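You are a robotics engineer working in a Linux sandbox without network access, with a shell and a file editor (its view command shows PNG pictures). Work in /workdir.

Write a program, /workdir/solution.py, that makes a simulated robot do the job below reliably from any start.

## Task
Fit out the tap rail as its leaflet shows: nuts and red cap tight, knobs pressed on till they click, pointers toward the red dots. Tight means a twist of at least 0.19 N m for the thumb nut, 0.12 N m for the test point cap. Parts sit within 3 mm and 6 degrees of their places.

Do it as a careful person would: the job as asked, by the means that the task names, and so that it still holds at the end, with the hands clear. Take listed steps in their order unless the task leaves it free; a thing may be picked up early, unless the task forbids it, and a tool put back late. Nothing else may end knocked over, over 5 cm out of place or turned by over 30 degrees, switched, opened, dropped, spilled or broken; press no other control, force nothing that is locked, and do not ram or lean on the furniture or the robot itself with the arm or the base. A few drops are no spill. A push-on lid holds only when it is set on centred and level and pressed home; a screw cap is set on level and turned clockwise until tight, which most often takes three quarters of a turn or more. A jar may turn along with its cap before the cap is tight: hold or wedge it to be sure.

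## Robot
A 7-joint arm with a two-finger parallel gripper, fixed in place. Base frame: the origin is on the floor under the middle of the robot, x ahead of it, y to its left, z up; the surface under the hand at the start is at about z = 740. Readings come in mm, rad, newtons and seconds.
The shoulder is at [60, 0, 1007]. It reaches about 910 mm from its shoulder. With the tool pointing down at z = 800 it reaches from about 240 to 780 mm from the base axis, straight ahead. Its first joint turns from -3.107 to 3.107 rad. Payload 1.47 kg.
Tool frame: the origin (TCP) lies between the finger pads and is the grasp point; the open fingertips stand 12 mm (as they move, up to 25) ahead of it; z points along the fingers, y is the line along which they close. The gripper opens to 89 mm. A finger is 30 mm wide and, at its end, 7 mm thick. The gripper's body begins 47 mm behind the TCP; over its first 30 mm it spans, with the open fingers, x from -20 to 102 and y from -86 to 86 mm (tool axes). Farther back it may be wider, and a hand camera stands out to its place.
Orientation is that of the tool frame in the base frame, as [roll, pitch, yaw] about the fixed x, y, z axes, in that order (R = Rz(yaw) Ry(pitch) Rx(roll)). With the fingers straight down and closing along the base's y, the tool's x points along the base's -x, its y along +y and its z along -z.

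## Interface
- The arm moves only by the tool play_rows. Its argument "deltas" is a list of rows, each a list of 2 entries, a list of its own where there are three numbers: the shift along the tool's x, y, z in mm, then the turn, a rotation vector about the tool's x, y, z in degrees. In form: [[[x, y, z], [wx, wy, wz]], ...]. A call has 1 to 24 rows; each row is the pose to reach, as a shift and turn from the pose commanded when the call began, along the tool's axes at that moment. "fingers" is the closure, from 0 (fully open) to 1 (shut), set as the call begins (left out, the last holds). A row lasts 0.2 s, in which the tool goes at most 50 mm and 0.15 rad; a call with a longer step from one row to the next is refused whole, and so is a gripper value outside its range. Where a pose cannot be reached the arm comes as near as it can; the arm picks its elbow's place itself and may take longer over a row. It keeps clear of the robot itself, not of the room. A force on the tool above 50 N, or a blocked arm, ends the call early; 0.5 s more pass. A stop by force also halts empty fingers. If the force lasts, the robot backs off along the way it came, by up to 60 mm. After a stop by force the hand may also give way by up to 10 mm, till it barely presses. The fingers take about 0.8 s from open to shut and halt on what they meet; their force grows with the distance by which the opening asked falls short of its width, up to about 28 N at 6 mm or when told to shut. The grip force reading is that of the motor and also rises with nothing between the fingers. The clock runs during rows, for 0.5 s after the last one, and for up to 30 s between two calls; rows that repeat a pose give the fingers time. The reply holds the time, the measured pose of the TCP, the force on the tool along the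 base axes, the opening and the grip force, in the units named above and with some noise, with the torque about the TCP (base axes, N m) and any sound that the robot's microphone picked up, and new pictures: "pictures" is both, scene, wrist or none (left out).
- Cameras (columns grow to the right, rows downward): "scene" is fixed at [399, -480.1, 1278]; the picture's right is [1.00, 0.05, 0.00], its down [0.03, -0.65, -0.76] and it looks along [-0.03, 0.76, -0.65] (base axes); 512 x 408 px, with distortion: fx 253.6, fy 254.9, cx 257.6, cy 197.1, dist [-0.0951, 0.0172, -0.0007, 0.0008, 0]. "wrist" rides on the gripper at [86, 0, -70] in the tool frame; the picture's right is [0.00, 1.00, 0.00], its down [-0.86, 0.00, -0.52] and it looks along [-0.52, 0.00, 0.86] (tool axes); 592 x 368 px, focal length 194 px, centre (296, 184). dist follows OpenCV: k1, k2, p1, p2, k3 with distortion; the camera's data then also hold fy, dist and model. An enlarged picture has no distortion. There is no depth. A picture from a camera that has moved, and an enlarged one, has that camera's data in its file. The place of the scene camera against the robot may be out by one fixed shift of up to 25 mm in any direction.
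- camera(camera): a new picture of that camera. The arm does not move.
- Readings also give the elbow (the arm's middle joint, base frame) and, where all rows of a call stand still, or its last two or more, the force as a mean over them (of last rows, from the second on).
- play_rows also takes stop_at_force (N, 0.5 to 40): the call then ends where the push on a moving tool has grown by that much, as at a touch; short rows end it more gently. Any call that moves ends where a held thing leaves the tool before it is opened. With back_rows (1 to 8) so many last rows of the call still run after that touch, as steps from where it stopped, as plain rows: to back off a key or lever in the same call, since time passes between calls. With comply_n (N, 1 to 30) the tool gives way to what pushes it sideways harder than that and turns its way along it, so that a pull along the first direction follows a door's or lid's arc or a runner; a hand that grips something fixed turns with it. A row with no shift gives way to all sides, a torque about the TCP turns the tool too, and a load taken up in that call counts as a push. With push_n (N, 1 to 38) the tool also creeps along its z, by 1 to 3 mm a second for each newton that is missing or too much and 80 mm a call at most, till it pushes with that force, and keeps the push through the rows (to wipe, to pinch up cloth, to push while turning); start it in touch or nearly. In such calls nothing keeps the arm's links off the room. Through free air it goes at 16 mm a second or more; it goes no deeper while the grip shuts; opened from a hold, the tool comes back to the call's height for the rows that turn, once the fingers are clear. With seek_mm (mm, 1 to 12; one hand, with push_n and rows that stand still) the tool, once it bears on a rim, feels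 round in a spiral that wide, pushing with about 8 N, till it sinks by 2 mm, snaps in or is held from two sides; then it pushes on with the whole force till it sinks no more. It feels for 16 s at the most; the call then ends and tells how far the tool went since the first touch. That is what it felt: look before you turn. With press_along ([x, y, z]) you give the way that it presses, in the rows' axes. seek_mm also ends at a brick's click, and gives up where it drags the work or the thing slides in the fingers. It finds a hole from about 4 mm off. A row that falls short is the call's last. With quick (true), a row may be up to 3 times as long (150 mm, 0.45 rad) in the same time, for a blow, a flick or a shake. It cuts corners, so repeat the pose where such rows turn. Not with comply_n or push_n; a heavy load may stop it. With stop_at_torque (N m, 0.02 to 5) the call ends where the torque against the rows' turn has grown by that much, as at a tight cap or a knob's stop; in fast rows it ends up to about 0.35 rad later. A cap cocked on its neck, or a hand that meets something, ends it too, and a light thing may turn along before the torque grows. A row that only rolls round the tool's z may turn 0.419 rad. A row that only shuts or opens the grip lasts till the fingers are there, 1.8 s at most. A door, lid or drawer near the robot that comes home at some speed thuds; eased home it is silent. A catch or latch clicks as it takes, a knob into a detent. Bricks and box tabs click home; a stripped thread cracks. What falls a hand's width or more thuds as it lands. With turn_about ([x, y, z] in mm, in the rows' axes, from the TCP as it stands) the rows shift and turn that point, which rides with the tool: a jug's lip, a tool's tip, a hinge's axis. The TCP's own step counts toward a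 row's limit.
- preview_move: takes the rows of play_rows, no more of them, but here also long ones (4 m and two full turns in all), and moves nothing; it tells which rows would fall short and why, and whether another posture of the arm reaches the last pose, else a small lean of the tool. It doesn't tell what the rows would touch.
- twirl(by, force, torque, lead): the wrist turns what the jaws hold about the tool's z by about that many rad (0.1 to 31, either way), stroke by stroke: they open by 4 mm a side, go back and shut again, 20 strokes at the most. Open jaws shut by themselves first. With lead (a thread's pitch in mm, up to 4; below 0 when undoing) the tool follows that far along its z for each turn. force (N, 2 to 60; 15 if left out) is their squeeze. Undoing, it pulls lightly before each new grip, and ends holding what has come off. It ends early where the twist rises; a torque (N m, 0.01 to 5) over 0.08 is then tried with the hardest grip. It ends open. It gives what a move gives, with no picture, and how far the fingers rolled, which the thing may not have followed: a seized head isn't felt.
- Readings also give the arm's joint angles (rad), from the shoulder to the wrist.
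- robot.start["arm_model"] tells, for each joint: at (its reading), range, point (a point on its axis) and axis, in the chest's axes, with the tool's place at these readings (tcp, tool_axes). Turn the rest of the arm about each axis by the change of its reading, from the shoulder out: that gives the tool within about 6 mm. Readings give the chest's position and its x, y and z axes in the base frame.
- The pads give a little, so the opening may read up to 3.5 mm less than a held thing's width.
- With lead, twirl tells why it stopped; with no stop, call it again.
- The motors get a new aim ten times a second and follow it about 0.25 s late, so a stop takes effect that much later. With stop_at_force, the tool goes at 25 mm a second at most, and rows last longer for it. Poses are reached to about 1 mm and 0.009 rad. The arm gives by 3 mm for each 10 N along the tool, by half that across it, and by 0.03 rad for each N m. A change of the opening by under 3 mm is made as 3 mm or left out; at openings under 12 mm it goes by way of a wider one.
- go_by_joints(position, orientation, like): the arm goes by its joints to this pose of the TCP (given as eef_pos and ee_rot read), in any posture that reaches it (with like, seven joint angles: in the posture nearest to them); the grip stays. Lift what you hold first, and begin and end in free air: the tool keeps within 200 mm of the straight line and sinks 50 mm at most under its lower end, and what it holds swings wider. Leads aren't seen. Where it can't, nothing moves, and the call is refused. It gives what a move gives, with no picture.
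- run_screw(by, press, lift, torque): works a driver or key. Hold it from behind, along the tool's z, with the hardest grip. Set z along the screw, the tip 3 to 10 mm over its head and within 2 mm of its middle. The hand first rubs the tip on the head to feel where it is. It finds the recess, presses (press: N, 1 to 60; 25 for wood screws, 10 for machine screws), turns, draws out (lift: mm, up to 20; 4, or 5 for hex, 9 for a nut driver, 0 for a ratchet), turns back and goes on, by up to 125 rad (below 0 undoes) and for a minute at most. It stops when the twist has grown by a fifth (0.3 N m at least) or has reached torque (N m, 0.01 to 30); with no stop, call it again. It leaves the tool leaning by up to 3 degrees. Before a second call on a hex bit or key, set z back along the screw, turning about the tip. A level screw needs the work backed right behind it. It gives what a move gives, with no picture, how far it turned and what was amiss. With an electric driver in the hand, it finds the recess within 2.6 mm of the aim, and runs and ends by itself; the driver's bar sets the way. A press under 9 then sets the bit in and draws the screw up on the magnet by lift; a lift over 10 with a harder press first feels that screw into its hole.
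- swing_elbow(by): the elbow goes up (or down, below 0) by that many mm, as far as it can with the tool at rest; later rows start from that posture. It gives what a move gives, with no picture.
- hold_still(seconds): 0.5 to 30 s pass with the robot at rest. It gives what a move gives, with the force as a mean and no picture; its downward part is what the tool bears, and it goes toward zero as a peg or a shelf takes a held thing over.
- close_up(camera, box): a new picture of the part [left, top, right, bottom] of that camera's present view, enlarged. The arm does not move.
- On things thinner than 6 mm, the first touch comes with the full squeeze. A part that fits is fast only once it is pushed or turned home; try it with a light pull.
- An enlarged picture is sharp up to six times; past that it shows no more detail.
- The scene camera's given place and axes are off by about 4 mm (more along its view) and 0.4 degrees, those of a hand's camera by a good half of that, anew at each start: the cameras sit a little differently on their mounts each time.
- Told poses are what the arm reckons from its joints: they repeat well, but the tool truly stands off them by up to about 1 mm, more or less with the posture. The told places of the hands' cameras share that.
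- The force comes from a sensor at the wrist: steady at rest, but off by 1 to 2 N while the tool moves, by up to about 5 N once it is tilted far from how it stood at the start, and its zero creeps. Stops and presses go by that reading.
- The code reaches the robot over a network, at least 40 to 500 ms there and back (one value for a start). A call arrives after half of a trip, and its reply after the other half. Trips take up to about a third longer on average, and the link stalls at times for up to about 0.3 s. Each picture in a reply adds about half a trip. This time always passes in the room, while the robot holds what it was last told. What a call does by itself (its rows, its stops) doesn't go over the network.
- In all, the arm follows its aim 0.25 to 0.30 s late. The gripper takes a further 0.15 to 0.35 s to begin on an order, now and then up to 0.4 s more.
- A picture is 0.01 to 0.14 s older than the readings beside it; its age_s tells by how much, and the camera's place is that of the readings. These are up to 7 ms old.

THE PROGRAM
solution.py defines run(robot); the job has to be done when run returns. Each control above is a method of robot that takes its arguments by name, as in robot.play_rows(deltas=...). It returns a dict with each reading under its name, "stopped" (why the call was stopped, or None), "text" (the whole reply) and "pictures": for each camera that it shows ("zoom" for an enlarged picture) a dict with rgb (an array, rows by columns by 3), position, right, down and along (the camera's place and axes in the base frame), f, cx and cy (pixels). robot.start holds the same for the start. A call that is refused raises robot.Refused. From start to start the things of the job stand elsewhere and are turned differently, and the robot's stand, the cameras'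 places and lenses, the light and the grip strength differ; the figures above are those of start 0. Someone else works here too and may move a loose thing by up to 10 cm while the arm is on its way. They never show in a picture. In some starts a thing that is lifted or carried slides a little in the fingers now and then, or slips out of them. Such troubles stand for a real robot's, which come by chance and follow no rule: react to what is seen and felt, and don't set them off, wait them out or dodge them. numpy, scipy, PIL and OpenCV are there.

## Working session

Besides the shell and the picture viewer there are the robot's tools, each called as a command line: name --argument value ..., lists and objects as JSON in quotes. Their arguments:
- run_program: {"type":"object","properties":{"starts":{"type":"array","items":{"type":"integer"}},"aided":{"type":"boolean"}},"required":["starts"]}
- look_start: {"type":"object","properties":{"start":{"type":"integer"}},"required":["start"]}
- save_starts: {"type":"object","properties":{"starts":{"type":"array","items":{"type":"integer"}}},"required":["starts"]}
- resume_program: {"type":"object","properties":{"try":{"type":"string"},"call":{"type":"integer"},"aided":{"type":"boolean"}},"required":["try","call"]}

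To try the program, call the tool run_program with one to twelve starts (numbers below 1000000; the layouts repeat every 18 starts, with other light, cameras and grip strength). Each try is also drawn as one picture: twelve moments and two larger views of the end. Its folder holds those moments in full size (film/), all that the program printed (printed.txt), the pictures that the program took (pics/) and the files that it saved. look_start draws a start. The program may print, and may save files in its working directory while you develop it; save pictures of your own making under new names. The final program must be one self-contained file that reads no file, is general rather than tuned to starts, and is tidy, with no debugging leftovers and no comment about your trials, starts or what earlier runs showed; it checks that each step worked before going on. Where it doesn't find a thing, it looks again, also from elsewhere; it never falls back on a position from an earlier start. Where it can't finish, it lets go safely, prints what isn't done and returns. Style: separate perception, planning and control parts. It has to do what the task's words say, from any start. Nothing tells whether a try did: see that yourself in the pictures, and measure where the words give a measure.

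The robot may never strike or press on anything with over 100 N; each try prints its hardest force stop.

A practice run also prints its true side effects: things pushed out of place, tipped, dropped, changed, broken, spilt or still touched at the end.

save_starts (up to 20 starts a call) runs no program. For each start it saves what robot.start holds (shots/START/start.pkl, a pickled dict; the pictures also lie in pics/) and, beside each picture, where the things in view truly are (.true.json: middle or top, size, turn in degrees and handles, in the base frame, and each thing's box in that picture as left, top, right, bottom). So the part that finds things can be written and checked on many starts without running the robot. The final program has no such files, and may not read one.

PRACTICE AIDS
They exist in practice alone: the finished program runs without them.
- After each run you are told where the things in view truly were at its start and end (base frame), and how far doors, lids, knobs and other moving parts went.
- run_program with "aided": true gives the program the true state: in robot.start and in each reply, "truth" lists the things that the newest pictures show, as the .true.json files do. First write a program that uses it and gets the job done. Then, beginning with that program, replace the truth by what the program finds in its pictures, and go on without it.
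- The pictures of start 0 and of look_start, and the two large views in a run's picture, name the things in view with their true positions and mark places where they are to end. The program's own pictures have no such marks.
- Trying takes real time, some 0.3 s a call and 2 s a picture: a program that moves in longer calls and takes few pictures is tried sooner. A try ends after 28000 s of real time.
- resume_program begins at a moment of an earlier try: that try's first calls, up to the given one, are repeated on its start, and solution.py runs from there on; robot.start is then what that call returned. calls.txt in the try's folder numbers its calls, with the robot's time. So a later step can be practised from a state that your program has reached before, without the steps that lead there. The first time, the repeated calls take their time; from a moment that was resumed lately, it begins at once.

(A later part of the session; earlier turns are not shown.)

run_program --starts '[96,97,98,99,100,101,102,103,104,105,106,107]' --aided false

```text
start 96: the program ran to its end; ended at 2722 s after 1210 calls; force stops 0; side effects: none; picture: runs/080_start96/film.png
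truly, at the start (base frame, mm): tap seal middle [461.0, 118.0, 744.0], turned -40.0 degrees; gas tap middle [669.0, 201.0, 776.0], turned 100.0 degrees; spark switch middle [731.0, -125.0, 746.0], turned 113.0 degrees; bezel middle [361.0, 108.0, 744.0], turned -119.0 degrees; gas tap middle [607.0, 271.0, 776.0], turned -163.0 degrees; spark switch middle [536.0, 22.0, 746.0], turned 10.0 degrees; bezel middle [470.0, 219.0, 744.0], turned 28.0 degrees; tap seal middle [570.0, -61.0, 744.0], turned 6.0 degrees; gas tap middle [590.0, 128.0, 776.0], turned 167.0 degrees; spark switch middle [544.0, -237.0, 746.0], turned 6.0 degrees; bezel middle [422.0, -5.0, 744.0], turned 103.0 degrees; control panel middle [763.0, 55.0, 745.0], turned -88.0 degrees; control knob middle [628.0, -218.0, 753.0], turned 118.0 degrees; control knob middle [792.0, -169.0, 753.0], turned -92.0 degrees; control knob middle [794.0, -262.0, 753.0], turned -127.0 degrees; thumb nut middle [565.0, -114.0, 747.0], turned 35.0 degrees
truly, at the end (base frame, mm): gas tap middle [657.0, 85.0, 818.0], turned -90.0 degrees; bezel middle [644.0, 15.0, 826.0], turned -141.0 degrees; gas tap middle [658.0, 15.0, 818.0], turned -90.0 degrees; bezel middle [643.0, 85.0, 826.0], turned 48.0 degrees; gas tap middle [658.0, -55.0, 818.0], turned -90.0 degrees; bezel middle [644.0, -55.0, 826.0], turned 103.0 degrees; control panel middle [643.0, 11.0, 816.0], turned -90.0 degrees; control knob middle [644.0, 85.0, 847.0], turned -90.0 degrees; control knob middle [644.0, 15.0, 847.0], turned -88.0 degrees; control knob middle [644.0, -55.0, 847.0], turned -91.0 degrees; thumb nut middle [643.0, -107.0, 829.0], turned -141.0 degrees; thumb nut middle [643.0, 127.0, 829.0], turned 57.0 degrees; test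 point cap middle [643.0, -163.0, 790.0], turned 165.0 degrees; tap rail leaflet middle [942.0, 60.0, 873.0], turned -90.0 degrees; tin leaflet middle [942.0, -360.0, 873.0], turned -90.0 degrees; orange t-shirt middle [701.0, -456.0, 773.0], its own corners (two of the hem, then the upper outer ends) [[620.0, -463.0, 741.0], [692.0, -450.0, 741.0], [746.0, -557.0, 741.0], [644.0, -380.0, 741.0]], the middle of its top edge [786.0, -478.0, 743.0], 21% lying open
red cap at x = 178 on the rail: the red cap has moved in the fingers
seal at x = -70 on the rail: the arm did not arrive: stopped in row 12: the held thing left the tool; the commanded pose is now the measured one
seal at x = 0 on the rail: the arm did not arrive: stopped in row 7: the held thing left the tool; the commanded pose is now the measured one
spark switch at x = -70 on the rail: the arm did not arrive: stopped in row 5: the held thing left the tool; the commanded pose is now the measured one
spark switch at x = -70 on the rail: the spark switch has moved in the fingers
knob at x = 0 on the rail: the arm did not arrive: stopped in row 15: the held thing left the tool; the commanded pose is now the measured one
knob at x = 0 on the rail: it does not point to its dot
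knob at x = 0 on the rail: it is not in its place
The tap rail is fitted out.

start 97: the program ran to its end; ended at 1443 s after 720 calls; force stops 0; side effects: none; picture: runs/080_start97/film.png
truly, at the start (base frame, mm): tap seal middle [527.0, 218.0, 744.0], turned -36.0 degrees; gas tap middle [437.0, 68.0, 776.0], turned -128.0 degrees; spark switch middle [725.0, -121.0, 746.0], turned -91.0 degrees; bezel middle [627.0, -284.0, 744.0], turned -90.0 degrees; tap seal middle [465.0, 148.0, 744.0], turned 62.0 degrees; gas tap middle [452.0, 288.0, 776.0], turned 19.0 degrees; spark switch middle [759.0, -186.0, 746.0], turned 89.0 degrees; bezel middle [630.0, -210.0, 744.0], turned 162.0 degrees; tap seal middle [680.0, -108.0, 744.0], turned -20.0 degrees; gas tap middle [695.0, 280.0, 776.0], turned 115.0 degrees; spark switch middle [561.0, -280.0, 746.0], turned -64.0 degrees; bezel middle [500.0, -147.0, 744.0], turned -6.0 degrees; control panel middle [718.0, 55.0, 745.0], turned -88.0 degrees; control knob middle [528.0, -47.0, 753.0], turned -40.0 degrees; control knob middle [696.0, -191.0, 753.0], turned -58.0 degrees; control knob middle [743.0, -257.0, 753.0], turned -135.0 degrees
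truly, at the end (base frame, mm): gas tap middle [607.0, -55.0, 818.0], turned -89.0 degrees; bezel middle [593.0, 85.0, 826.0], turned 52.0 degrees; gas tap middle [607.0, 85.0, 818.0], turned -89.0 degrees; bezel middle [594.0, 15.0, 826.0], turned -118.0 degrees; gas tap middle [607.0, 15.0, 818.0], turned -90.0 degrees; bezel middle [594.0, -55.0, 826.0], turned 13.0 degrees; control panel middle [593.0, 10.0, 816.0], turned -90.0 degrees; control knob middle [593.0, 85.0, 847.0], turned -91.0 degrees; control knob middle [593.0, 15.0, 847.0], turned -93.0 degrees; control knob middle [594.0, -55.0, 847.0], turned -90.0 degrees; thumb nut middle [593.0, 127.0, 829.0], turned 174.0 degrees; thumb nut middle [593.0, -107.0, 829.0], turned 157.0 degrees; test point cap middle [593.0, -163.0, 790.0], turned -1.0 degrees; tap rail leaflet middle [893.0, 129.0, 873.0], turned -91.0 degrees; tin leaflet middle [892.0, -360.0, 873.0], turned -90.0 degrees; orange t-shirt middle [651.0, -456.0, 773.0], its own corners (two of the hem, then the upper outer ends) [[570.0, -463.0, 741.0], [642.0, -451.0, 741.0], [696.0, -557.0, 741.0], [594.0, -381.0, 741.0]], the middle of its top edge [736.0, -479.0, 743.0], 21% lying open
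The tap rail is fitted out.

start 98: the program ran to its end; ended at 1797 s after 744 calls; force stops 0; side effects: none; picture: runs/080_start98/film.png
truly, at the start (base frame, mm): tap seal middle [410.0, 372.0, 744.0], turned -142.0 degrees; gas tap middle [510.0, -9.0, 776.0], turned 153.0 degrees; spark switch middle [707.0, -63.0, 746.0], turned -176.0 degrees; bezel middle [510.0, 201.0, 744.0], turned -49.0 degrees; tap seal middle [404.0, 37.0, 744.0], turned -97.0 degrees; gas tap middle [613.0, 322.0, 776.0], turned -66.0 degrees; spark switch middle [751.0, -127.0, 746.0], turned 54.0 degrees; bezel middle [514.0, -76.0, 744.0], turned -86.0 degrees; tap seal middle [441.0, 309.0, 744.0], turned -81.0 degrees; gas tap middle [391.0, 209.0, 776.0], turned -77.0 degrees; spark switch middle [467.0, -222.0, 746.0], turned 95.0 degrees; bezel middle [509.0, -151.0, 744.0], turned -86.0 degrees; control panel middle [713.0, 115.0, 745.0], turned -88.0 degrees; control knob middle [560.0, -211.0, 753.0], turned -93.0 degrees; control knob middle [649.0, -233.0, 753.0], turned -126.0 degrees; control knob middle [758.0, -230.0, 753.0], turned 73.0 degrees
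truly, at the end (base frame, mm): gas tap middle [607.0, 65.0, 818.0], turned -90.0 degrees; bezel middle [594.0, 135.0, 826.0], turned -20.0 degrees; gas tap middle [608.0, -5.0, 818.0], turned -90.0 degrees; bezel middle [594.0, 65.0, 826.0], turned 60.0 degrees; gas tap middle [608.0, 135.0, 818.0], turned -90.0 degrees; bezel middle [594.0, -5.0, 826.0], turned -65.0 degrees; control panel middle [593.0, 60.0, 816.0], turned -90.0 degrees; control knob middle [594.0, 135.0, 847.0], turned -92.0 degrees; control knob middle [594.0, 65.0, 847.0], turned -92.0 degrees; control knob middle [594.0, -5.0, 847.0], turned -87.0 degrees; thumb nut middle [593.0, -57.0, 829.0], turned -76.0 degrees; thumb nut middle [593.0, 177.0, 829.0], turned -42.0 degrees; test point cap middle [593.0, -113.0, 790.0], turned 114.0 degrees; tap rail leaflet middle [892.0, 110.0, 873.0], turned -90.0 degrees; tin leaflet middle [892.0, -310.0, 873.0], turned -90.0 degrees; orange t-shirt middle [651.0, -406.0, 773.0], its own corners (two of the hem, then the upper outer ends) [[570.0, -413.0, 741.0], [642.0, -400.0, 741.0], [696.0, -507.0, 741.0], [594.0, -330.0, 741.0]], the middle of its top edge [736.0, -428.0, 743.0], 21% lying open
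The tap rail is fitted out.

start 99: the program ran to its end; ended at 1529 s after 742 calls; force stops 0; side effects: none; picture: runs/080_start99/film.png
truly, at the start (base frame, mm): tap seal middle [495.0, 97.0, 744.0], turned -111.0 degrees; gas tap middle [533.0, 300.0, 776.0], turned -96.0 degrees; spark switch middle [449.0, 48.0, 746.0], turned 156.0 degrees; bezel middle [513.0, -22.0, 744.0], turned -1.0 degrees; tap seal middle [408.0, 257.0, 744.0], turned -120.0 degrees; gas tap middle [619.0, 296.0, 776.0], turned -72.0 degrees; spark switch middle [708.0, -132.0, 746.0], turned -95.0 degrees; bezel middle [503.0, -78.0, 744.0], turned -90.0 degrees; tap seal middle [496.0, 29.0, 744.0], turned -27.0 degrees; gas tap middle [486.0, 202.0, 776.0], turned 171.0 degrees; spark switch middle [590.0, -180.0, 746.0], turned -69.0 degrees; bezel middle [488.0, -155.0, 744.0], turned 139.0 degrees; control panel middle [726.0, 93.0, 745.0], turned -91.0 degrees; control knob middle [558.0, -244.0, 753.0], turned 165.0 degrees; control knob middle [714.0, -80.0, 753.0], turned 173.0 degrees; control knob middle [725.0, -209.0, 753.0], turned 152.0 degrees
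truly, at the end (base frame, mm): gas tap middle [607.0, 66.0, 818.0], turned -90.0 degrees; bezel middle [594.0, 66.0, 826.0], turned 158.0 degrees; gas tap middle [607.0, -5.0, 818.0], turned -90.0 degrees; bezel middle [594.0, -4.0, 826.0], turned -70.0 degrees; gas tap middle [607.0, 135.0, 818.0], turned -89.0 degrees; bezel middle [593.0, 135.0, 826.0], turned -152.0 degrees; control panel middle [593.0, 60.0, 816.0], turned -90.0 degrees; control knob middle [593.0, -5.0, 847.0], turned -89.0 degrees; control knob middle [593.0, 65.0, 847.0], turned -90.0 degrees; control knob middle [593.0, 135.0, 847.0], turned -90.0 degrees; thumb nut middle [593.0, -57.0, 829.0], turned -119.0 degrees; thumb nut middle [593.0, 177.0, 829.0], turned -126.0 degrees; test point cap middle [593.0, -113.0, 790.0], turned -169.0 degrees; tap rail leaflet middle [880.0, 161.0, 873.0], turned -93.0 degrees; tin leaflet middle [892.0, -310.0, 873.0], turned -90.0 degrees; orange t-shirt middle [651.0, -406.0, 773.0], its own corners (two of the hem, then the upper outer ends) [[570.0, -413.0, 741.0], [642.0, -400.0, 741.0], [696.0, -507.0, 741.0], [594.0, -330.0, 741.0]], the middle of its top edge [736.0, -428.0, 743.0], 21% lying open
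knob at x = -70 on the rail: it does not point to its dot
knob at x = 70 on the rail: the arm did not arrive: stopped in row 5: the held thing left the tool; the commanded pose is now the measured one
The tap rail is fitted out.

start 100: the program ran to its end; ended at 1758 s after 811 calls; force stops 0; side effects: none; picture: runs/080_start100/film.png
truly, at the start (base frame, mm): tap seal middle [488.0, 402.0, 744.0], turned 69.0 degrees; gas tap middle [518.0, 323.0, 776.0], turned 167.0 degrees; spark switch middle [718.0, -14.0, 746.0], turned -105.0 degrees; bezel middle [524.0, 146.0, 744.0], turned 159.0 degrees; tap seal middle [396.0, 213.0, 744.0], turned -123.0 degrees; gas tap middle [468.0, 11.0, 776.0], turned -132.0 degrees; spark switch middle [663.0, -175.0, 746.0], turned 10.0 degrees; bezel middle [529.0, 82.0, 744.0], turned -89.0 degrees; tap seal middle [423.0, 320.0, 744.0], turned -159.0 degrees; gas tap middle [617.0, 355.0, 776.0], turned -12.0 degrees; spark switch middle [550.0, -169.0, 746.0], turned 96.0 degrees; bezel middle [480.0, -71.0, 744.0], turned -67.0 degrees; control panel middle [728.0, 177.0, 745.0], turned -97.0 degrees; control knob middle [562.0, -111.0, 753.0], turned 0.0 degrees; control knob middle [687.0, -70.0, 753.0], turned 87.0 degrees; control knob middle [753.0, -108.0, 753.0], turned -109.0 degrees
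truly, at the end (base frame, mm): gas tap middle [607.0, 45.0, 818.0], turned -90.0 degrees; bezel middle [594.0, 115.0, 826.0], turned -10.0 degrees; gas tap middle [607.0, 185.0, 818.0], turned -90.0 degrees; bezel middle [593.0, 45.0, 826.0], turned 101.0 degrees; gas tap middle [607.0, 115.0, 818.0], turned -91.0 degrees; bezel middle [594.0, 185.0, 826.0], turned -7.0 degrees; control panel middle [593.0, 110.0, 816.0], turned -90.0 degrees; control knob middle [593.0, 115.0, 847.0], turned -92.0 degrees; control knob middle [593.0, 45.0, 847.0], turned -90.0 degrees; control knob middle [593.0, 185.0, 847.0], turned -91.0 degrees; thumb nut middle [593.0, -7.0, 829.0], turned 88.0 degrees; thumb nut middle [593.0, 227.0, 829.0], turned 157.0 degrees; test point cap middle [593.0, -63.0, 790.0], turned -13.0 degrees; tap rail leaflet middle [892.0, 160.0, 873.0], turned -90.0 degrees; tin leaflet middle [892.0, -260.0, 873.0], turned -90.0 degrees; orange t-shirt middle [651.0, -356.0, 773.0], its own corners (two of the hem, then the upper outer ends) [[570.0, -363.0, 741.0], [642.0, -350.0, 741.0], [696.0, -457.0, 741.0], [594.0, -280.0, 741.0]], the middle of its top edge [736.0, -378.0, 743.0], 21% lying open
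knob at x = 0 on the rail: it is not in its place
knob at x = 0 on the rail: it does not point to its dot
knob at x = 0 on the rail: it is not in its place
The tap rail is fitted out.

start 101: the program ran to its end; ended at 1815 s after 893 calls; force stops 0; side effects: none; picture: runs/080_start101/film.png
truly, at the start (base frame, mm): tap seal middle [762.0, 348.0, 744.0], turned 77.0 degrees; gas tap middle [672.0, 388.0, 776.0], turned 126.0 degrees; spark switch middle [697.0, 216.0, 746.0], turned -147.0 degrees; bezel middle [516.0, 85.0, 744.0], turned 91.0 degrees; tap seal middle [692.0, 285.0, 744.0], turned 91.0 degrees; gas tap middle [399.0, 381.0, 776.0], turned -11.0 degrees; spark switch middle [741.0, -132.0, 746.0], turned -85.0 degrees; bezel middle [516.0, 2.0, 744.0], turned -84.0 degrees; tap seal middle [605.0, 375.0, 744.0], turned -176.0 degrees; gas tap middle [490.0, 363.0, 776.0], turned 174.0 degrees; spark switch middle [583.0, -102.0, 746.0], turned 169.0 degrees; bezel middle [506.0, -118.0, 744.0], turned 146.0 degrees; control panel middle [370.0, 200.0, 745.0], turned 118.0 degrees; control knob middle [681.0, 34.0, 753.0], turned -96.0 degrees; control knob middle [649.0, -85.0, 753.0], turned 49.0 degrees; control knob middle [728.0, -37.0, 753.0], turned -101.0 degrees
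truly, at the end (base frame, mm): gas tap middle [606.0, 95.0, 818.0], turned -91.0 degrees; spark switch middle [593.0, 165.0, 811.0], turned 90.0 degrees; bezel middle [516.0, 85.0, 744.0], turned 91.0 degrees; gas tap middle [607.0, 166.0, 818.0], turned -90.0 degrees; spark switch middle [768.0, -129.0, 746.0], turned -95.0 degrees; bezel middle [516.0, 2.0, 744.0], turned -84.0 degrees; gas tap middle [607.0, 235.0, 818.0], turned -90.0 degrees; spark switch middle [593.0, 235.0, 811.0], turned 90.0 degrees; bezel middle [506.0, -118.0, 744.0], turned 146.0 degrees; control panel middle [370.0, 200.0, 745.0], turned 118.0 degrees; control knob middle [681.0, 34.0, 753.0], turned -96.0 degrees; control knob middle [649.0, -85.0, 753.0], turned 49.0 degrees; control knob middle [728.0, -37.0, 753.0], turned -101.0 degrees; thumb nut middle [604.0, 434.0, 747.0], turned -80.0 degrees; thumb nut middle [492.0, 257.0, 747.0], turned 93.0 degrees; test point cap middle [593.0, -13.0, 790.0], turned -120.0 degrees
red cap at x = 178 on the rail: the arm did not arrive: stopped in row 4: the held thing left the tool; the commanded pose is now the measured one
red cap at x = 178 on the rail: the arm did not arrive: stopped in row 5: the held thing left the tool; the commanded pose is now the measured one
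seal at x = 70 on the rail: the arm did not arrive: stopped in row 5: the held thing left the tool; the commanded pose is now the measured one
tap at x = 0 on the rail: the tap has moved in the fingers
tap at x = 70 on the rail: the arm did not arrive: stopped in row 5: the held thing left the tool; the commanded pose is now the measured one
spark switch at x = 0 on the rail: the arm did not arrive: stopped in row 5: the held thing left the tool; the commanded pose is now the measured one
spark switch at x = 0 on the rail: a move was refused: row 1 steps farther than a row can; nothing moved
spark switch at x = 70 on the rail: the fingers met something over the spark switch
spark switch at x = 70 on the rail: no spark switch can be gripped
spark switch at x = 70 on the rail: the fingers met something over the spark switch
spark switch at x = 70 on the rail: no spark switch can be gripped
spark switch at x = 70 on the rail: the fingers met something over the spark switch
spark switch at x = 70 on the rail: no spark switch can be gripped
spark switch at x = 70 on the rail: the fingers met something over the spark switch
spark switch at x = 70 on the rail: no spark switch can be gripped
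Stopped: the spark switch at x = 70 on the rail could not be fitted.
Not done: spark switch at x = 70 on the rail; control panel at x = 0 on the rail; thumb nut at x = -112 on the rail; thumb nut at x = 122 on the rail; bezel at x = -70 on the rail; bezel at x = 0 on the rail; bezel at x = 70 on the rail; knob at x = -70 on the rail; knob at x = 0 on the rail; knob at x = 70 on the rail

start 102: the program ran to its end; ended at 1562 s after 778 calls; force stops 0; side effects: none; picture: runs/080_start102/film.png
truly, at the start (base frame, mm): tap seal middle [176.0, -446.0, 744.0], turned -65.0 degrees; gas tap middle [175.0, -346.0, 776.0], turned 40.0 degrees; spark switch middle [-29.0, -407.0, 746.0], turned 57.0 degrees; bezel middle [-180.0, -664.0, 744.0], turned 113.0 degrees; tap seal middle [215.0, -421.0, 744.0], turned -158.0 degrees; gas tap middle [131.0, -483.0, 776.0], turned -173.0 degrees; spark switch middle [-194.0, -443.0, 746.0], turned -104.0 degrees; bezel middle [98.0, -391.0, 744.0], turned 1.0 degrees; tap seal middle [146.0, -612.0, 744.0], turned -118.0 degrees; gas tap middle [249.0, -575.0, 776.0], turned 119.0 degrees; spark switch middle [-75.0, -470.0, 746.0], turned 164.0 degrees; bezel middle [16.0, -321.0, 744.0], turned -139.0 degrees; control panel middle [39.0, -678.0, 745.0], turned -178.0 degrees; control knob middle [-295.0, -439.0, 753.0], turned -32.0 degrees; control knob middle [-296.0, -618.0, 753.0], turned -70.0 degrees; control knob middle [-256.0, -514.0, 753.0], turned 161.0 degrees
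truly, at the end (base frame, mm): gas tap middle [85.0, -557.0, 818.0], turned 180.0 degrees; bezel middle [85.0, -544.0, 826.0], turned -176.0 degrees; gas tap middle [15.0, -558.0, 818.0], turned 179.0 degrees; bezel middle [15.0, -544.0, 826.0], turned -9.0 degrees; gas tap middle [-55.0, -557.0, 818.0], turned 179.0 degrees; bezel middle [-56.0, -544.0, 826.0], turned -149.0 degrees; control panel middle [10.0, -543.0, 816.0], turned 180.0 degrees; control knob middle [85.0, -543.0, 847.0], turned 178.0 degrees; control knob middle [-55.0, -543.0, 847.0], turned 176.0 degrees; control knob middle [15.0, -544.0, 847.0], turned 180.0 degrees; thumb nut middle [127.0, -543.0, 829.0], turned -179.0 degrees; thumb nut middle [-107.0, -543.0, 829.0], turned 160.0 degrees; test point cap middle [-163.0, -543.0, 790.0], turned 150.0 degrees; tap rail leaflet middle [87.0, -839.0, 873.0], turned -179.0 degrees; tin leaflet middle [-360.0, -842.0, 873.0], turned 180.0 degrees; orange t-shirt middle [-456.0, -601.0, 773.0], its own corners (two of the hem, then the upper outer ends) [[-463.0, -520.0, 741.0], [-451.0, -592.0, 741.0], [-557.0, -646.0, 741.0], [-381.0, -544.0, 741.0]], the middle of its top edge [-479.0, -686.0, 743.0], 21% lying open
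spark switch at x = 0 on the rail: the arm did not arrive: stopped in row 12: the held thing left the tool; the commanded pose is now the measured one
The tap rail is fitted out.

start 103: the program ran to its end; ended at 1800 s after 866 calls; force stops 0; side effects: none; picture: runs/080_start103/film.png
truly, at the start (base frame, mm): tap seal middle [653.0, 293.0, 744.0], turned 1.0 degrees; gas tap middle [506.0, 353.0, 776.0], turned -53.0 degrees; spark switch middle [752.0, -36.0, 746.0], turned -146.0 degrees; bezel middle [369.0, 304.0, 744.0], turned -17.0 degrees; tap seal middle [637.0, 331.0, 744.0], turned 44.0 degrees; gas tap middle [416.0, 392.0, 776.0], turned -152.0 degrees; spark switch middle [734.0, -200.0, 746.0], turned -77.0 degrees; bezel middle [469.0, 11.0, 744.0], turned 29.0 degrees; tap seal middle [420.0, 276.0, 744.0], turned -130.0 degrees; gas tap middle [354.0, 221.0, 776.0], turned 77.0 degrees; spark switch middle [679.0, -116.0, 746.0], turned 21.0 degrees; bezel middle [491.0, -188.0, 744.0], turned -113.0 degrees; control panel middle [729.0, 156.0, 745.0], turned -96.0 degrees; control knob middle [468.0, -76.0, 753.0], turned -37.0 degrees; control knob middle [601.0, -175.0, 753.0], turned 16.0 degrees; control knob middle [687.0, -52.0, 753.0], turned -113.0 degrees
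truly, at the end (base frame, mm): gas tap middle [607.0, 115.0, 818.0], turned -90.0 degrees; bezel middle [594.0, 45.0, 826.0], turned -57.0 degrees; gas tap middle [607.0, 45.0, 818.0], turned -91.0 degrees; bezel middle [593.0, 115.0, 826.0], turned 28.0 degrees; gas tap middle [607.0, 185.0, 818.0], turned -89.0 degrees; bezel middle [594.0, 185.0, 826.0], turned -143.0 degrees; control panel middle [593.0, 110.0, 816.0], turned -90.0 degrees; control knob middle [593.0, 185.0, 847.0], turned -89.0 degrees; control knob middle [593.0, 115.0, 847.0], turned -90.0 degrees; control knob middle [594.0, 45.0, 847.0], turned -90.0 degrees; thumb nut middle [593.0, 227.0, 829.0], turned -47.0 degrees; thumb nut middle [593.0, -7.0, 829.0], turned 23.0 degrees; test point cap middle [593.0, -63.0, 790.0], turned -1.0 degrees; tap rail leaflet middle [892.0, 160.0, 873.0], turned -90.0 degrees; tin leaflet middle [892.0, -260.0, 873.0], turned -90.0 degrees; orange t-shirt middle [651.0, -356.0, 773.0], its own corners (two of the hem, then the upper outer ends) [[570.0, -363.0, 741.0], [642.0, -350.0, 741.0], [696.0, -457.0, 741.0], [594.0, -280.0, 741.0]], the middle of its top edge [736.0, -378.0, 743.0], 21% lying open
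seal at x = 70 on the rail: it is not in its place
seal at x = 70 on the rail: it is not in its place
tap at x = 0 on the rail: it is not in its place
tap at x = 0 on the rail: it is not in its place
tap at x = 0 on the rail: it is not in its place
tap at x = 0 on the rail: it is not in its place
tap at x = 0 on the rail: it is not in its place
The tap rail is fitted out.

start 104: the program ran to its end; ended at 2085 s after 906 calls; force stops 1, the hardest at 56 N; side effects: none; picture: runs/080_start104/film.png
truly, at the start (base frame, mm): tap seal middle [582.0, 278.0, 744.0], turned 85.0 degrees; gas tap middle [455.0, 159.0, 776.0], turned 68.0 degrees; spark switch middle [556.0, -163.0, 746.0], turned 85.0 degrees; bezel middle [495.0, 40.0, 744.0], turned 88.0 degrees; tap seal middle [573.0, 43.0, 744.0], turned -43.0 degrees; gas tap middle [732.0, 258.0, 776.0], turned -113.0 degrees; spark switch middle [733.0, -188.0, 746.0], turned 88.0 degrees; bezel middle [549.0, -78.0, 744.0], turned -36.0 degrees; tap seal middle [365.0, 96.0, 744.0], turned -32.0 degrees; gas tap middle [663.0, 217.0, 776.0], turned -30.0 degrees; spark switch middle [571.0, -224.0, 746.0], turned 151.0 degrees; bezel middle [653.0, -232.0, 744.0], turned 76.0 degrees; control panel middle [790.0, 53.0, 745.0], turned -89.0 degrees; control knob middle [790.0, -146.0, 753.0], turned -19.0 degrees; control knob middle [538.0, -296.0, 753.0], turned -156.0 degrees; control knob middle [780.0, -259.0, 753.0], turned -31.0 degrees
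truly, at the end (base frame, mm): gas tap middle [657.0, -55.0, 818.0], turned -92.0 degrees; bezel middle [643.0, 85.0, 826.0], turned 127.0 degrees; gas tap middle [657.0, 15.0, 818.0], turned -90.0 degrees; bezel middle [644.0, -55.0, 826.0], turned 105.0 degrees; gas tap middle [629.0, 85.0, 818.0], turned 90.0 degrees; bezel middle [643.0, 15.0, 826.0], turned 136.0 degrees; control panel middle [644.0, 10.0, 816.0], turned -90.0 degrees; control knob middle [790.0, -146.0, 753.0], turned -19.0 degrees; control knob middle [644.0, 85.0, 846.0], turned -90.0 degrees; control knob middle [780.0, -259.0, 753.0], turned -31.0 degrees; thumb nut middle [643.0, -107.0, 829.0], turned -62.0 degrees; thumb nut middle [643.0, 127.0, 829.0], turned 27.0 degrees; test point cap middle [643.0, -163.0, 790.0], turned -101.0 degrees; tap rail leaflet middle [942.0, 60.0, 873.0], turned -90.0 degrees; scrap tray middle [713.0, 385.0, 752.0], turned -93.0 degrees; electrode stand middle [573.0, 385.0, 748.0], turned -90.0 degrees
tap at x = 0 on the rail: the arm did not arrive: stopped in row 11: the held thing left the tool; the commanded pose is now the measured one
knob at x = -70 on the rail: it has not clicked
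knob at x = -70 on the rail: it has not clicked
knob at x = -70 on the rail: it has not clicked
knob at x = -70 on the rail: it has not clicked
knob at x = -70 on the rail: it has not clicked
knob at x = -70 on the rail: it has not clicked
knob at x = -70 on the rail: it has not clicked
knob at x = -70 on the rail: it has not clicked
Stopped: the knob at x = -70 on the rail could not be fitted.
Not done: knob at x = -70 on the rail; knob at x = 0 on the rail; knob at x = 70 on the rail

start 105: the program ran to its end; ended at 1650 s after 762 calls; force stops 0; side effects: none; picture: runs/080_start105/film.png
truly, at the start (base frame, mm): tap seal middle [491.0, 282.0, 744.0], turned 79.0 degrees; gas tap middle [514.0, 176.0, 776.0], turned 86.0 degrees; spark switch middle [721.0, 5.0, 746.0], turned -14.0 degrees; bezel middle [459.0, 62.0, 744.0], turned -94.0 degrees; tap seal middle [399.0, 302.0, 744.0], turned 23.0 degrees; gas tap middle [675.0, 391.0, 776.0], turned -46.0 degrees; spark switch middle [756.0, -74.0, 746.0], turned -100.0 degrees; bezel middle [526.0, 53.0, 744.0], turned 131.0 degrees; tap seal middle [519.0, 129.0, 744.0], turned 39.0 degrees; gas tap middle [487.0, 377.0, 776.0], turned -48.0 degrees; spark switch middle [506.0, -141.0, 746.0], turned -90.0 degrees; bezel middle [475.0, -27.0, 744.0], turned 55.0 degrees; control panel middle [705.0, 191.0, 745.0], turned -93.0 degrees; control knob middle [615.0, -143.0, 753.0], turned -10.0 degrees; control knob middle [666.0, -58.0, 753.0], turned -159.0 degrees; control knob middle [730.0, -138.0, 753.0], turned 126.0 degrees
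truly, at the end (base frame, mm): gas tap middle [607.0, 236.0, 818.0], turned -89.0 degrees; bezel middle [594.0, 96.0, 826.0], turned -114.0 degrees; gas tap middle [607.0, 96.0, 818.0], turned -89.0 degrees; bezel middle [594.0, 165.0, 826.0], turned -20.0 degrees; gas tap middle [607.0, 165.0, 818.0], turned -90.0 degrees; bezel middle [594.0, 236.0, 826.0], turned 105.0 degrees; control panel middle [593.0, 160.0, 816.0], turned -90.0 degrees; control knob middle [593.0, 165.0, 847.0], turned -90.0 degrees; control knob middle [593.0, 236.0, 847.0], turned -91.0 degrees; control knob middle [594.0, 95.0, 847.0], turned -90.0 degrees; thumb nut middle [593.0, 277.0, 829.0], turned 170.0 degrees; thumb nut middle [593.0, 43.0, 829.0], turned 147.0 degrees; test point cap middle [593.0, -13.0, 790.0], turned 145.0 degrees; tap rail leaflet middle [888.0, 223.0, 873.0], turned -93.0 degrees; tin leaflet middle [892.0, -210.0, 873.0], turned -90.0 degrees; orange t-shirt middle [651.0, -306.0, 773.0], its own corners (two of the hem, then the upper outer ends) [[570.0, -313.0, 741.0], [642.0, -300.0, 741.0], [696.0, -407.0, 741.0], [594.0, -230.0, 741.0]], the middle of its top edge [736.0, -328.0, 743.0], 21% lying open
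seal at x = 70 on the rail: it is not in its place
The tap rail is fitted out.

start 106: the program ran to its end; ended at 1411 s after 696 calls; force stops 0; side effects: none; picture: runs/080_start106/film.png
truly, at the start (base frame, mm): tap seal middle [339.0, -416.0, 744.0], turned 38.0 degrees; gas tap middle [191.0, -295.0, 776.0], turned 31.0 degrees; spark switch middle [-22.0, -678.0, 746.0], turned -166.0 degrees; bezel middle [91.0, -461.0, 744.0], turned -168.0 degrees; tap seal middle [311.0, -606.0, 744.0], turned -77.0 degrees; gas tap middle [312.0, -550.0, 776.0], turned -23.0 degrees; spark switch middle [50.0, -404.0, 746.0], turned -179.0 degrees; bezel middle [-26.0, -448.0, 744.0], turned 131.0 degrees; tap seal middle [148.0, -469.0, 744.0], turned -127.0 degrees; gas tap middle [229.0, -417.0, 776.0], turned 106.0 degrees; spark switch middle [-143.0, -443.0, 746.0], turned -146.0 degrees; bezel middle [-173.0, -509.0, 744.0], turned -86.0 degrees; control panel middle [168.0, -682.0, 745.0], turned -174.0 degrees; control knob middle [-87.0, -698.0, 753.0], turned -84.0 degrees; control knob middle [-175.0, -576.0, 753.0], turned 25.0 degrees; control knob middle [-170.0, -657.0, 753.0], turned -52.0 degrees
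truly, at the end (base frame, mm): gas tap middle [115.0, -557.0, 818.0], turned -179.0 degrees; bezel middle [115.0, -544.0, 826.0], turned 53.0 degrees; gas tap middle [45.0, -557.0, 818.0], turned 180.0 degrees; bezel middle [45.0, -544.0, 826.0], turned 151.0 degrees; gas tap middle [185.0, -558.0, 818.0], turned -180.0 degrees; bezel middle [185.0, -544.0, 826.0], turned 24.0 degrees; control panel middle [110.0, -543.0, 816.0], turned -180.0 degrees; control knob middle [45.0, -543.0, 847.0], turned -180.0 degrees; control knob middle [115.0, -543.0, 847.0], turned 180.0 degrees; control knob middle [185.0, -544.0, 847.0], turned 179.0 degrees; thumb nut middle [-7.0, -543.0, 829.0], turned 132.0 degrees; thumb nut middle [227.0, -543.0, 829.0], turned -14.0 degrees; test point cap middle [-63.0, -543.0, 790.0], turned -7.0 degrees; tap rail leaflet middle [199.0, -842.0, 873.0], turned -178.0 degrees; tin leaflet middle [-260.0, -842.0, 873.0], turned 180.0 degrees; orange t-shirt middle [-356.0, -601.0, 773.0], its own corners (two of the hem, then the upper outer ends) [[-363.0, -520.0, 741.0], [-351.0, -592.0, 741.0], [-457.0, -646.0, 741.0], [-281.0, -544.0, 741.0]], the middle of its top edge [-379.0, -686.0, 743.0], 21% lying open
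The tap rail is fitted out.

start 107: the program ran to its end; ended at 1693 s after 783 calls; force stops 0; side effects: none; picture: runs/080_start107/film.png
truly, at the start (base frame, mm): tap seal middle [695.0, 341.0, 744.0], turned 97.0 degrees; gas tap middle [520.0, 67.0, 776.0], turned 142.0 degrees; spark switch middle [553.0, 148.0, 746.0], turned -105.0 degrees; bezel middle [575.0, -94.0, 744.0], turned -6.0 degrees; gas tap middle [502.0, 252.0, 776.0], turned -164.0 degrees; spark switch middle [790.0, -124.0, 746.0], turned -138.0 degrees; bezel middle [522.0, -20.0, 744.0], turned 116.0 degrees; tap seal middle [555.0, 274.0, 744.0], turned -28.0 degrees; gas tap middle [789.0, 346.0, 776.0], turned 120.0 degrees; spark switch middle [532.0, -173.0, 746.0], turned -2.0 degrees; bezel middle [515.0, -103.0, 744.0], turned 82.0 degrees; control panel middle [758.0, 172.0, 745.0], turned -91.0 degrees; control knob middle [623.0, -159.0, 753.0], turned 92.0 degrees; control knob middle [724.0, -97.0, 753.0], turned 70.0 degrees; control knob middle [691.0, -155.0, 753.0], turned -80.0 degrees; thumb nut middle [556.0, 319.0, 747.0], turned 8.0 degrees
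truly, at the end (base frame, mm): bezel middle [644.0, 185.0, 826.0], turned 54.0 degrees; bezel middle [643.0, 116.0, 826.0], turned 145.0 degrees; bezel middle [644.0, 45.0, 826.0], turned 92.0 degrees; control panel middle [643.0, 110.0, 816.0], turned -90.0 degrees; control knob middle [644.0, 185.0, 847.0], turned -89.0 degrees; control knob middle [643.0, 45.0, 847.0], turned -87.0 degrees; control knob middle [643.0, 116.0, 847.0], turned -89.0 degrees; thumb nut middle [643.0, 227.0, 829.0], turned 68.0 degrees; thumb nut middle [643.0, -7.0, 829.0], turned 78.0 degrees; test point cap middle [643.0, -63.0, 790.0], turned -85.0 degrees; tap rail leaflet middle [946.0, 179.0, 873.0], turned -89.0 degrees; tin leaflet middle [942.0, -260.0, 873.0], turned -90.0 degrees; orange t-shirt middle [701.0, -356.0, 773.0], its own corners (two of the hem, then the upper outer ends) [[620.0, -363.0, 741.0], [692.0, -350.0, 741.0], [746.0, -457.0, 741.0], [644.0, -280.0, 741.0]], the middle of its top edge [786.0, -378.0, 743.0], 21% lying open
seal at x = -70 on the rail: it is not in its place
The tap rail is fitted out.
```

```bash
cd /workdir; cmp solution.py tmp/final_v7.py && echo same; ls runs | tail -14; ls runs/080_start104; ls runs/080_start104/pics | wc -l; ls runs/080_start104/pics | head -20; cat tmp/pics.py; cat tmp/callof.py
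```

```text
same
078_start92
079_start92
080_start100
080_start101
080_start102
080_start103
080_start104
080_start105
080_start106
080_start107
080_start96
080_start97
080_start98
080_start99
calls.txt
film
film.png
pics
printed.txt
solution.py
284
000_scene.json
000_scene.png
000_wrist.json
000_wrist.png
004_zoom.json
004_zoom.png
008_zoom.json
008_zoom.png
011_zoom.json
011_zoom.png
015_zoom.json
015_zoom.png
018_zoom.json
018_zoom.png
022_zoom.json
022_zoom.png
026_zoom.json
026_zoom.png
029_zoom.json
029_zoom.png
import cv2,glob,sys,numpy as np
# usage: pics.py COLS WIDTH run:n,n,lo-hi ...
cols,W=int(sys.argv[1]),int(sys.argv[2]); ims=[]
for a in sys.argv[3:]:
    run,v=a.split(':')
    fs={int(f.split('/')[-1].split('_')[0]):f for f in glob.glob(f'/workdir/runs/{run}/pics/*zoom.png')}
    for t in v.split(','):
        lo,hi=(map(int,t.split('-')) if '-' in t else (int(t),int(t)))
        for n in sorted(fs):
            if lo<=n<=hi:
                i=cv2.resize(cv2.imread(fs[n]),(W,W*368//592),interpolation=cv2.INTER_AREA); cv2.putText(i,f'{run[-2:]}:{n}',(5,20),0,0.7,(0,255,255),2); ims.append(i)
while len(ims)%cols: ims.append(ims[0]*0)
cv2.imwrite('/workdir/tmp/a.png',np.vstack([np.hstack(ims[i:i+cols]) for i in range(0,len(ims),cols)]))
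import glob,sys
run=sys.argv[1]
pics=sorted(int(f.split('/')[-1].split('_')[0]) for f in glob.glob(f'/workdir/runs/{run}/pics/*zoom.png'))
calls=[l.split() for l in open(f'/workdir/runs/{run}/calls.txt')]
cl=[int(c[0]) for c in calls if c[-1]=='close_up']
for n in sys.argv[2:]: print(n,'-> call',cl[pics.index(int(n))])
```

View /workdir/runs/080_start104/film.png

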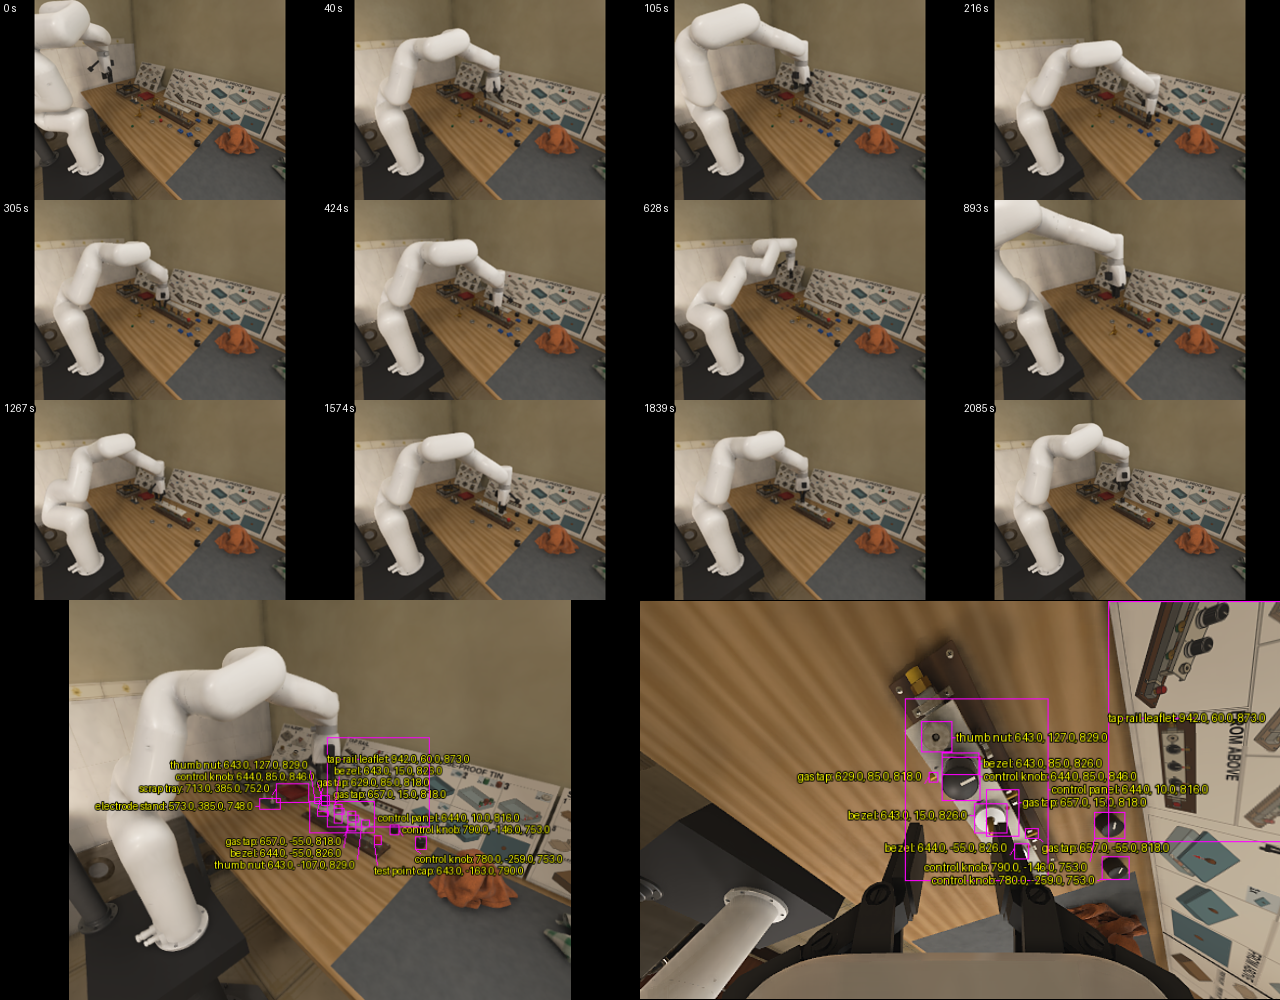

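```bash
cd /workdir; ls runs/080_start104/pics/*zoom.png | sed 's/.*\///; s/_zoom.png//' | tr '\n' ' '; ./py tmp/pics.py 4 400 080_start104:190-290
```

```text
004 008 011 015 018 022 026 029 033 036 041 045 048 052 056 059 066 070 078 082 114 120 123 132 135 162 166 170 177 180 207 212 215 223 226 251 256 259 266 270 278 282 286 297 300 304 307 310 315 319 322 325 328 334 337 352 355 358 361 367 370 377 380 389 392 396 399 414 417 420 423 426 432 435 450 454 457 460 463 469 472 480 483 491 495 499 506 509 517 521 524 532 535 543 547 550 557 560 569 573 576 583 591 596 599 606 609 635 640 643 651 654 679 684 687 695 698 706 710 713 721 724 732 737 740 747 750 758 762 766 773 776 784 804 828 850 873 897 920 943 
```

View /workdir/tmp/a.png

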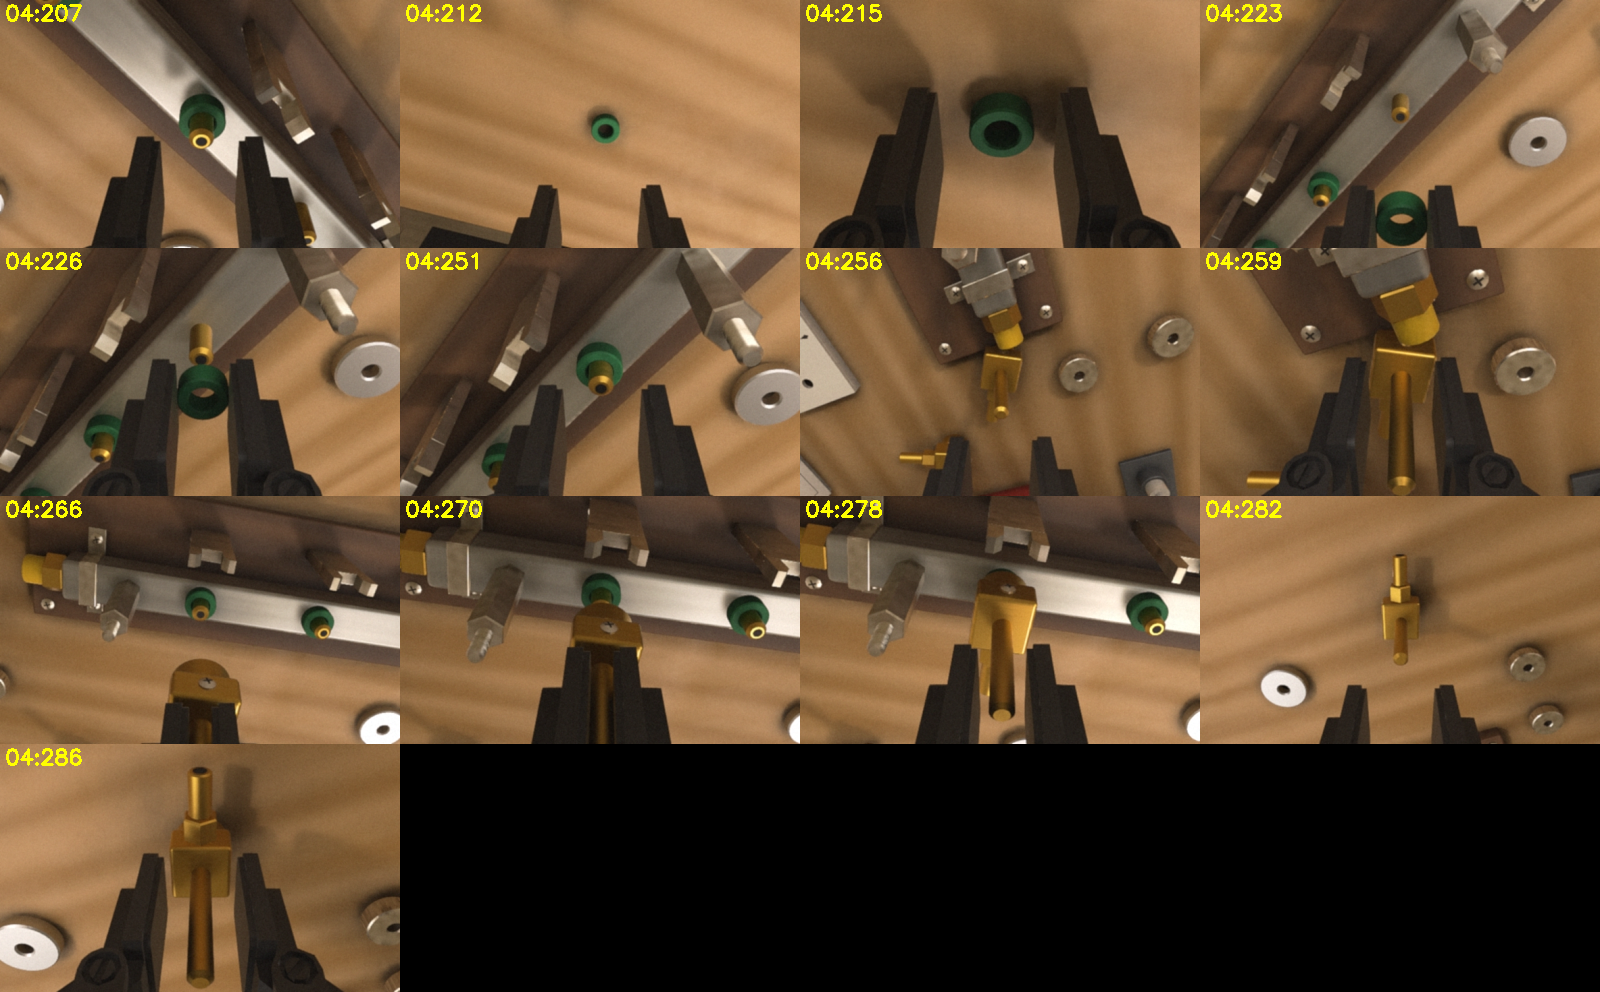

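```bash
cd /workdir; ls runs/080_start101/pics/*zoom.png | sed 's/.*\///; s/_zoom.png//' | tr '\n' ' '; echo;  ls runs/080_start103/pics/*zoom.png | sed 's/.*\///; s/_zoom.png//' | tr '\n' ' '; ./py tmp/pics.py 5 320 080_start101:590-790
```

```text
004 008 011 015 018 022 025 029 032 036 041 045 048 052 055 059 065 069 082 086 089 092 096 101 106 109 123 126 130 133 136 141 147 150 166 169 172 176 179 185 188 203 207 210 213 216 222 225 233 236 258 263 267 274 277 307 312 315 322 325 350 356 359 366 380 383 400 403 410 413 438 442 446 453 456 464 469 473 480 483 494 499 502 509 512 524 530 533 544 547 550 553 558 562 565 579 582 585 589 592 597 600 615 618 621 624 627 633 636 644 647 655 659 662 670 673 682 686 689 700 703 706 710 714 718 721 724 727 734 738 741 748 751 759 762 766 772 776 779 782 787 791 794 797 800 803 807 810 813 816 822 829 833 836 839 844 848 851 854 857 860 864 867 870 873 878 885 889 892 895 900 904 907 910 913 916 919 923 926 929 934 939 943 946 949 
004 008 011 015 018 022 026 029 033 036 041 045 049 052 056 060 066 070 078 082 113 119 122 130 133 162 166 170 177 180 217 222 225 233 236 270 274 301 305 322 326 329 339 342 350 355 358 365 368 377 381 386 393 396 405 409 414 421 424 433 437 442 449 452 461 465 470 477 480 490 494 495 499 502 510 514 522 526 529 536 539 548 552 555 562 565 574 578 581 588 591 600 604 607 614 622 628 631 638 641 678 683 686 693 696 721 727 730 737 740 748 752 756 763 766 774 778 781 788 791 799 804 807 814 817 825 840 845 848 856 859 867 881 885 888 895 898 907 921 
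```

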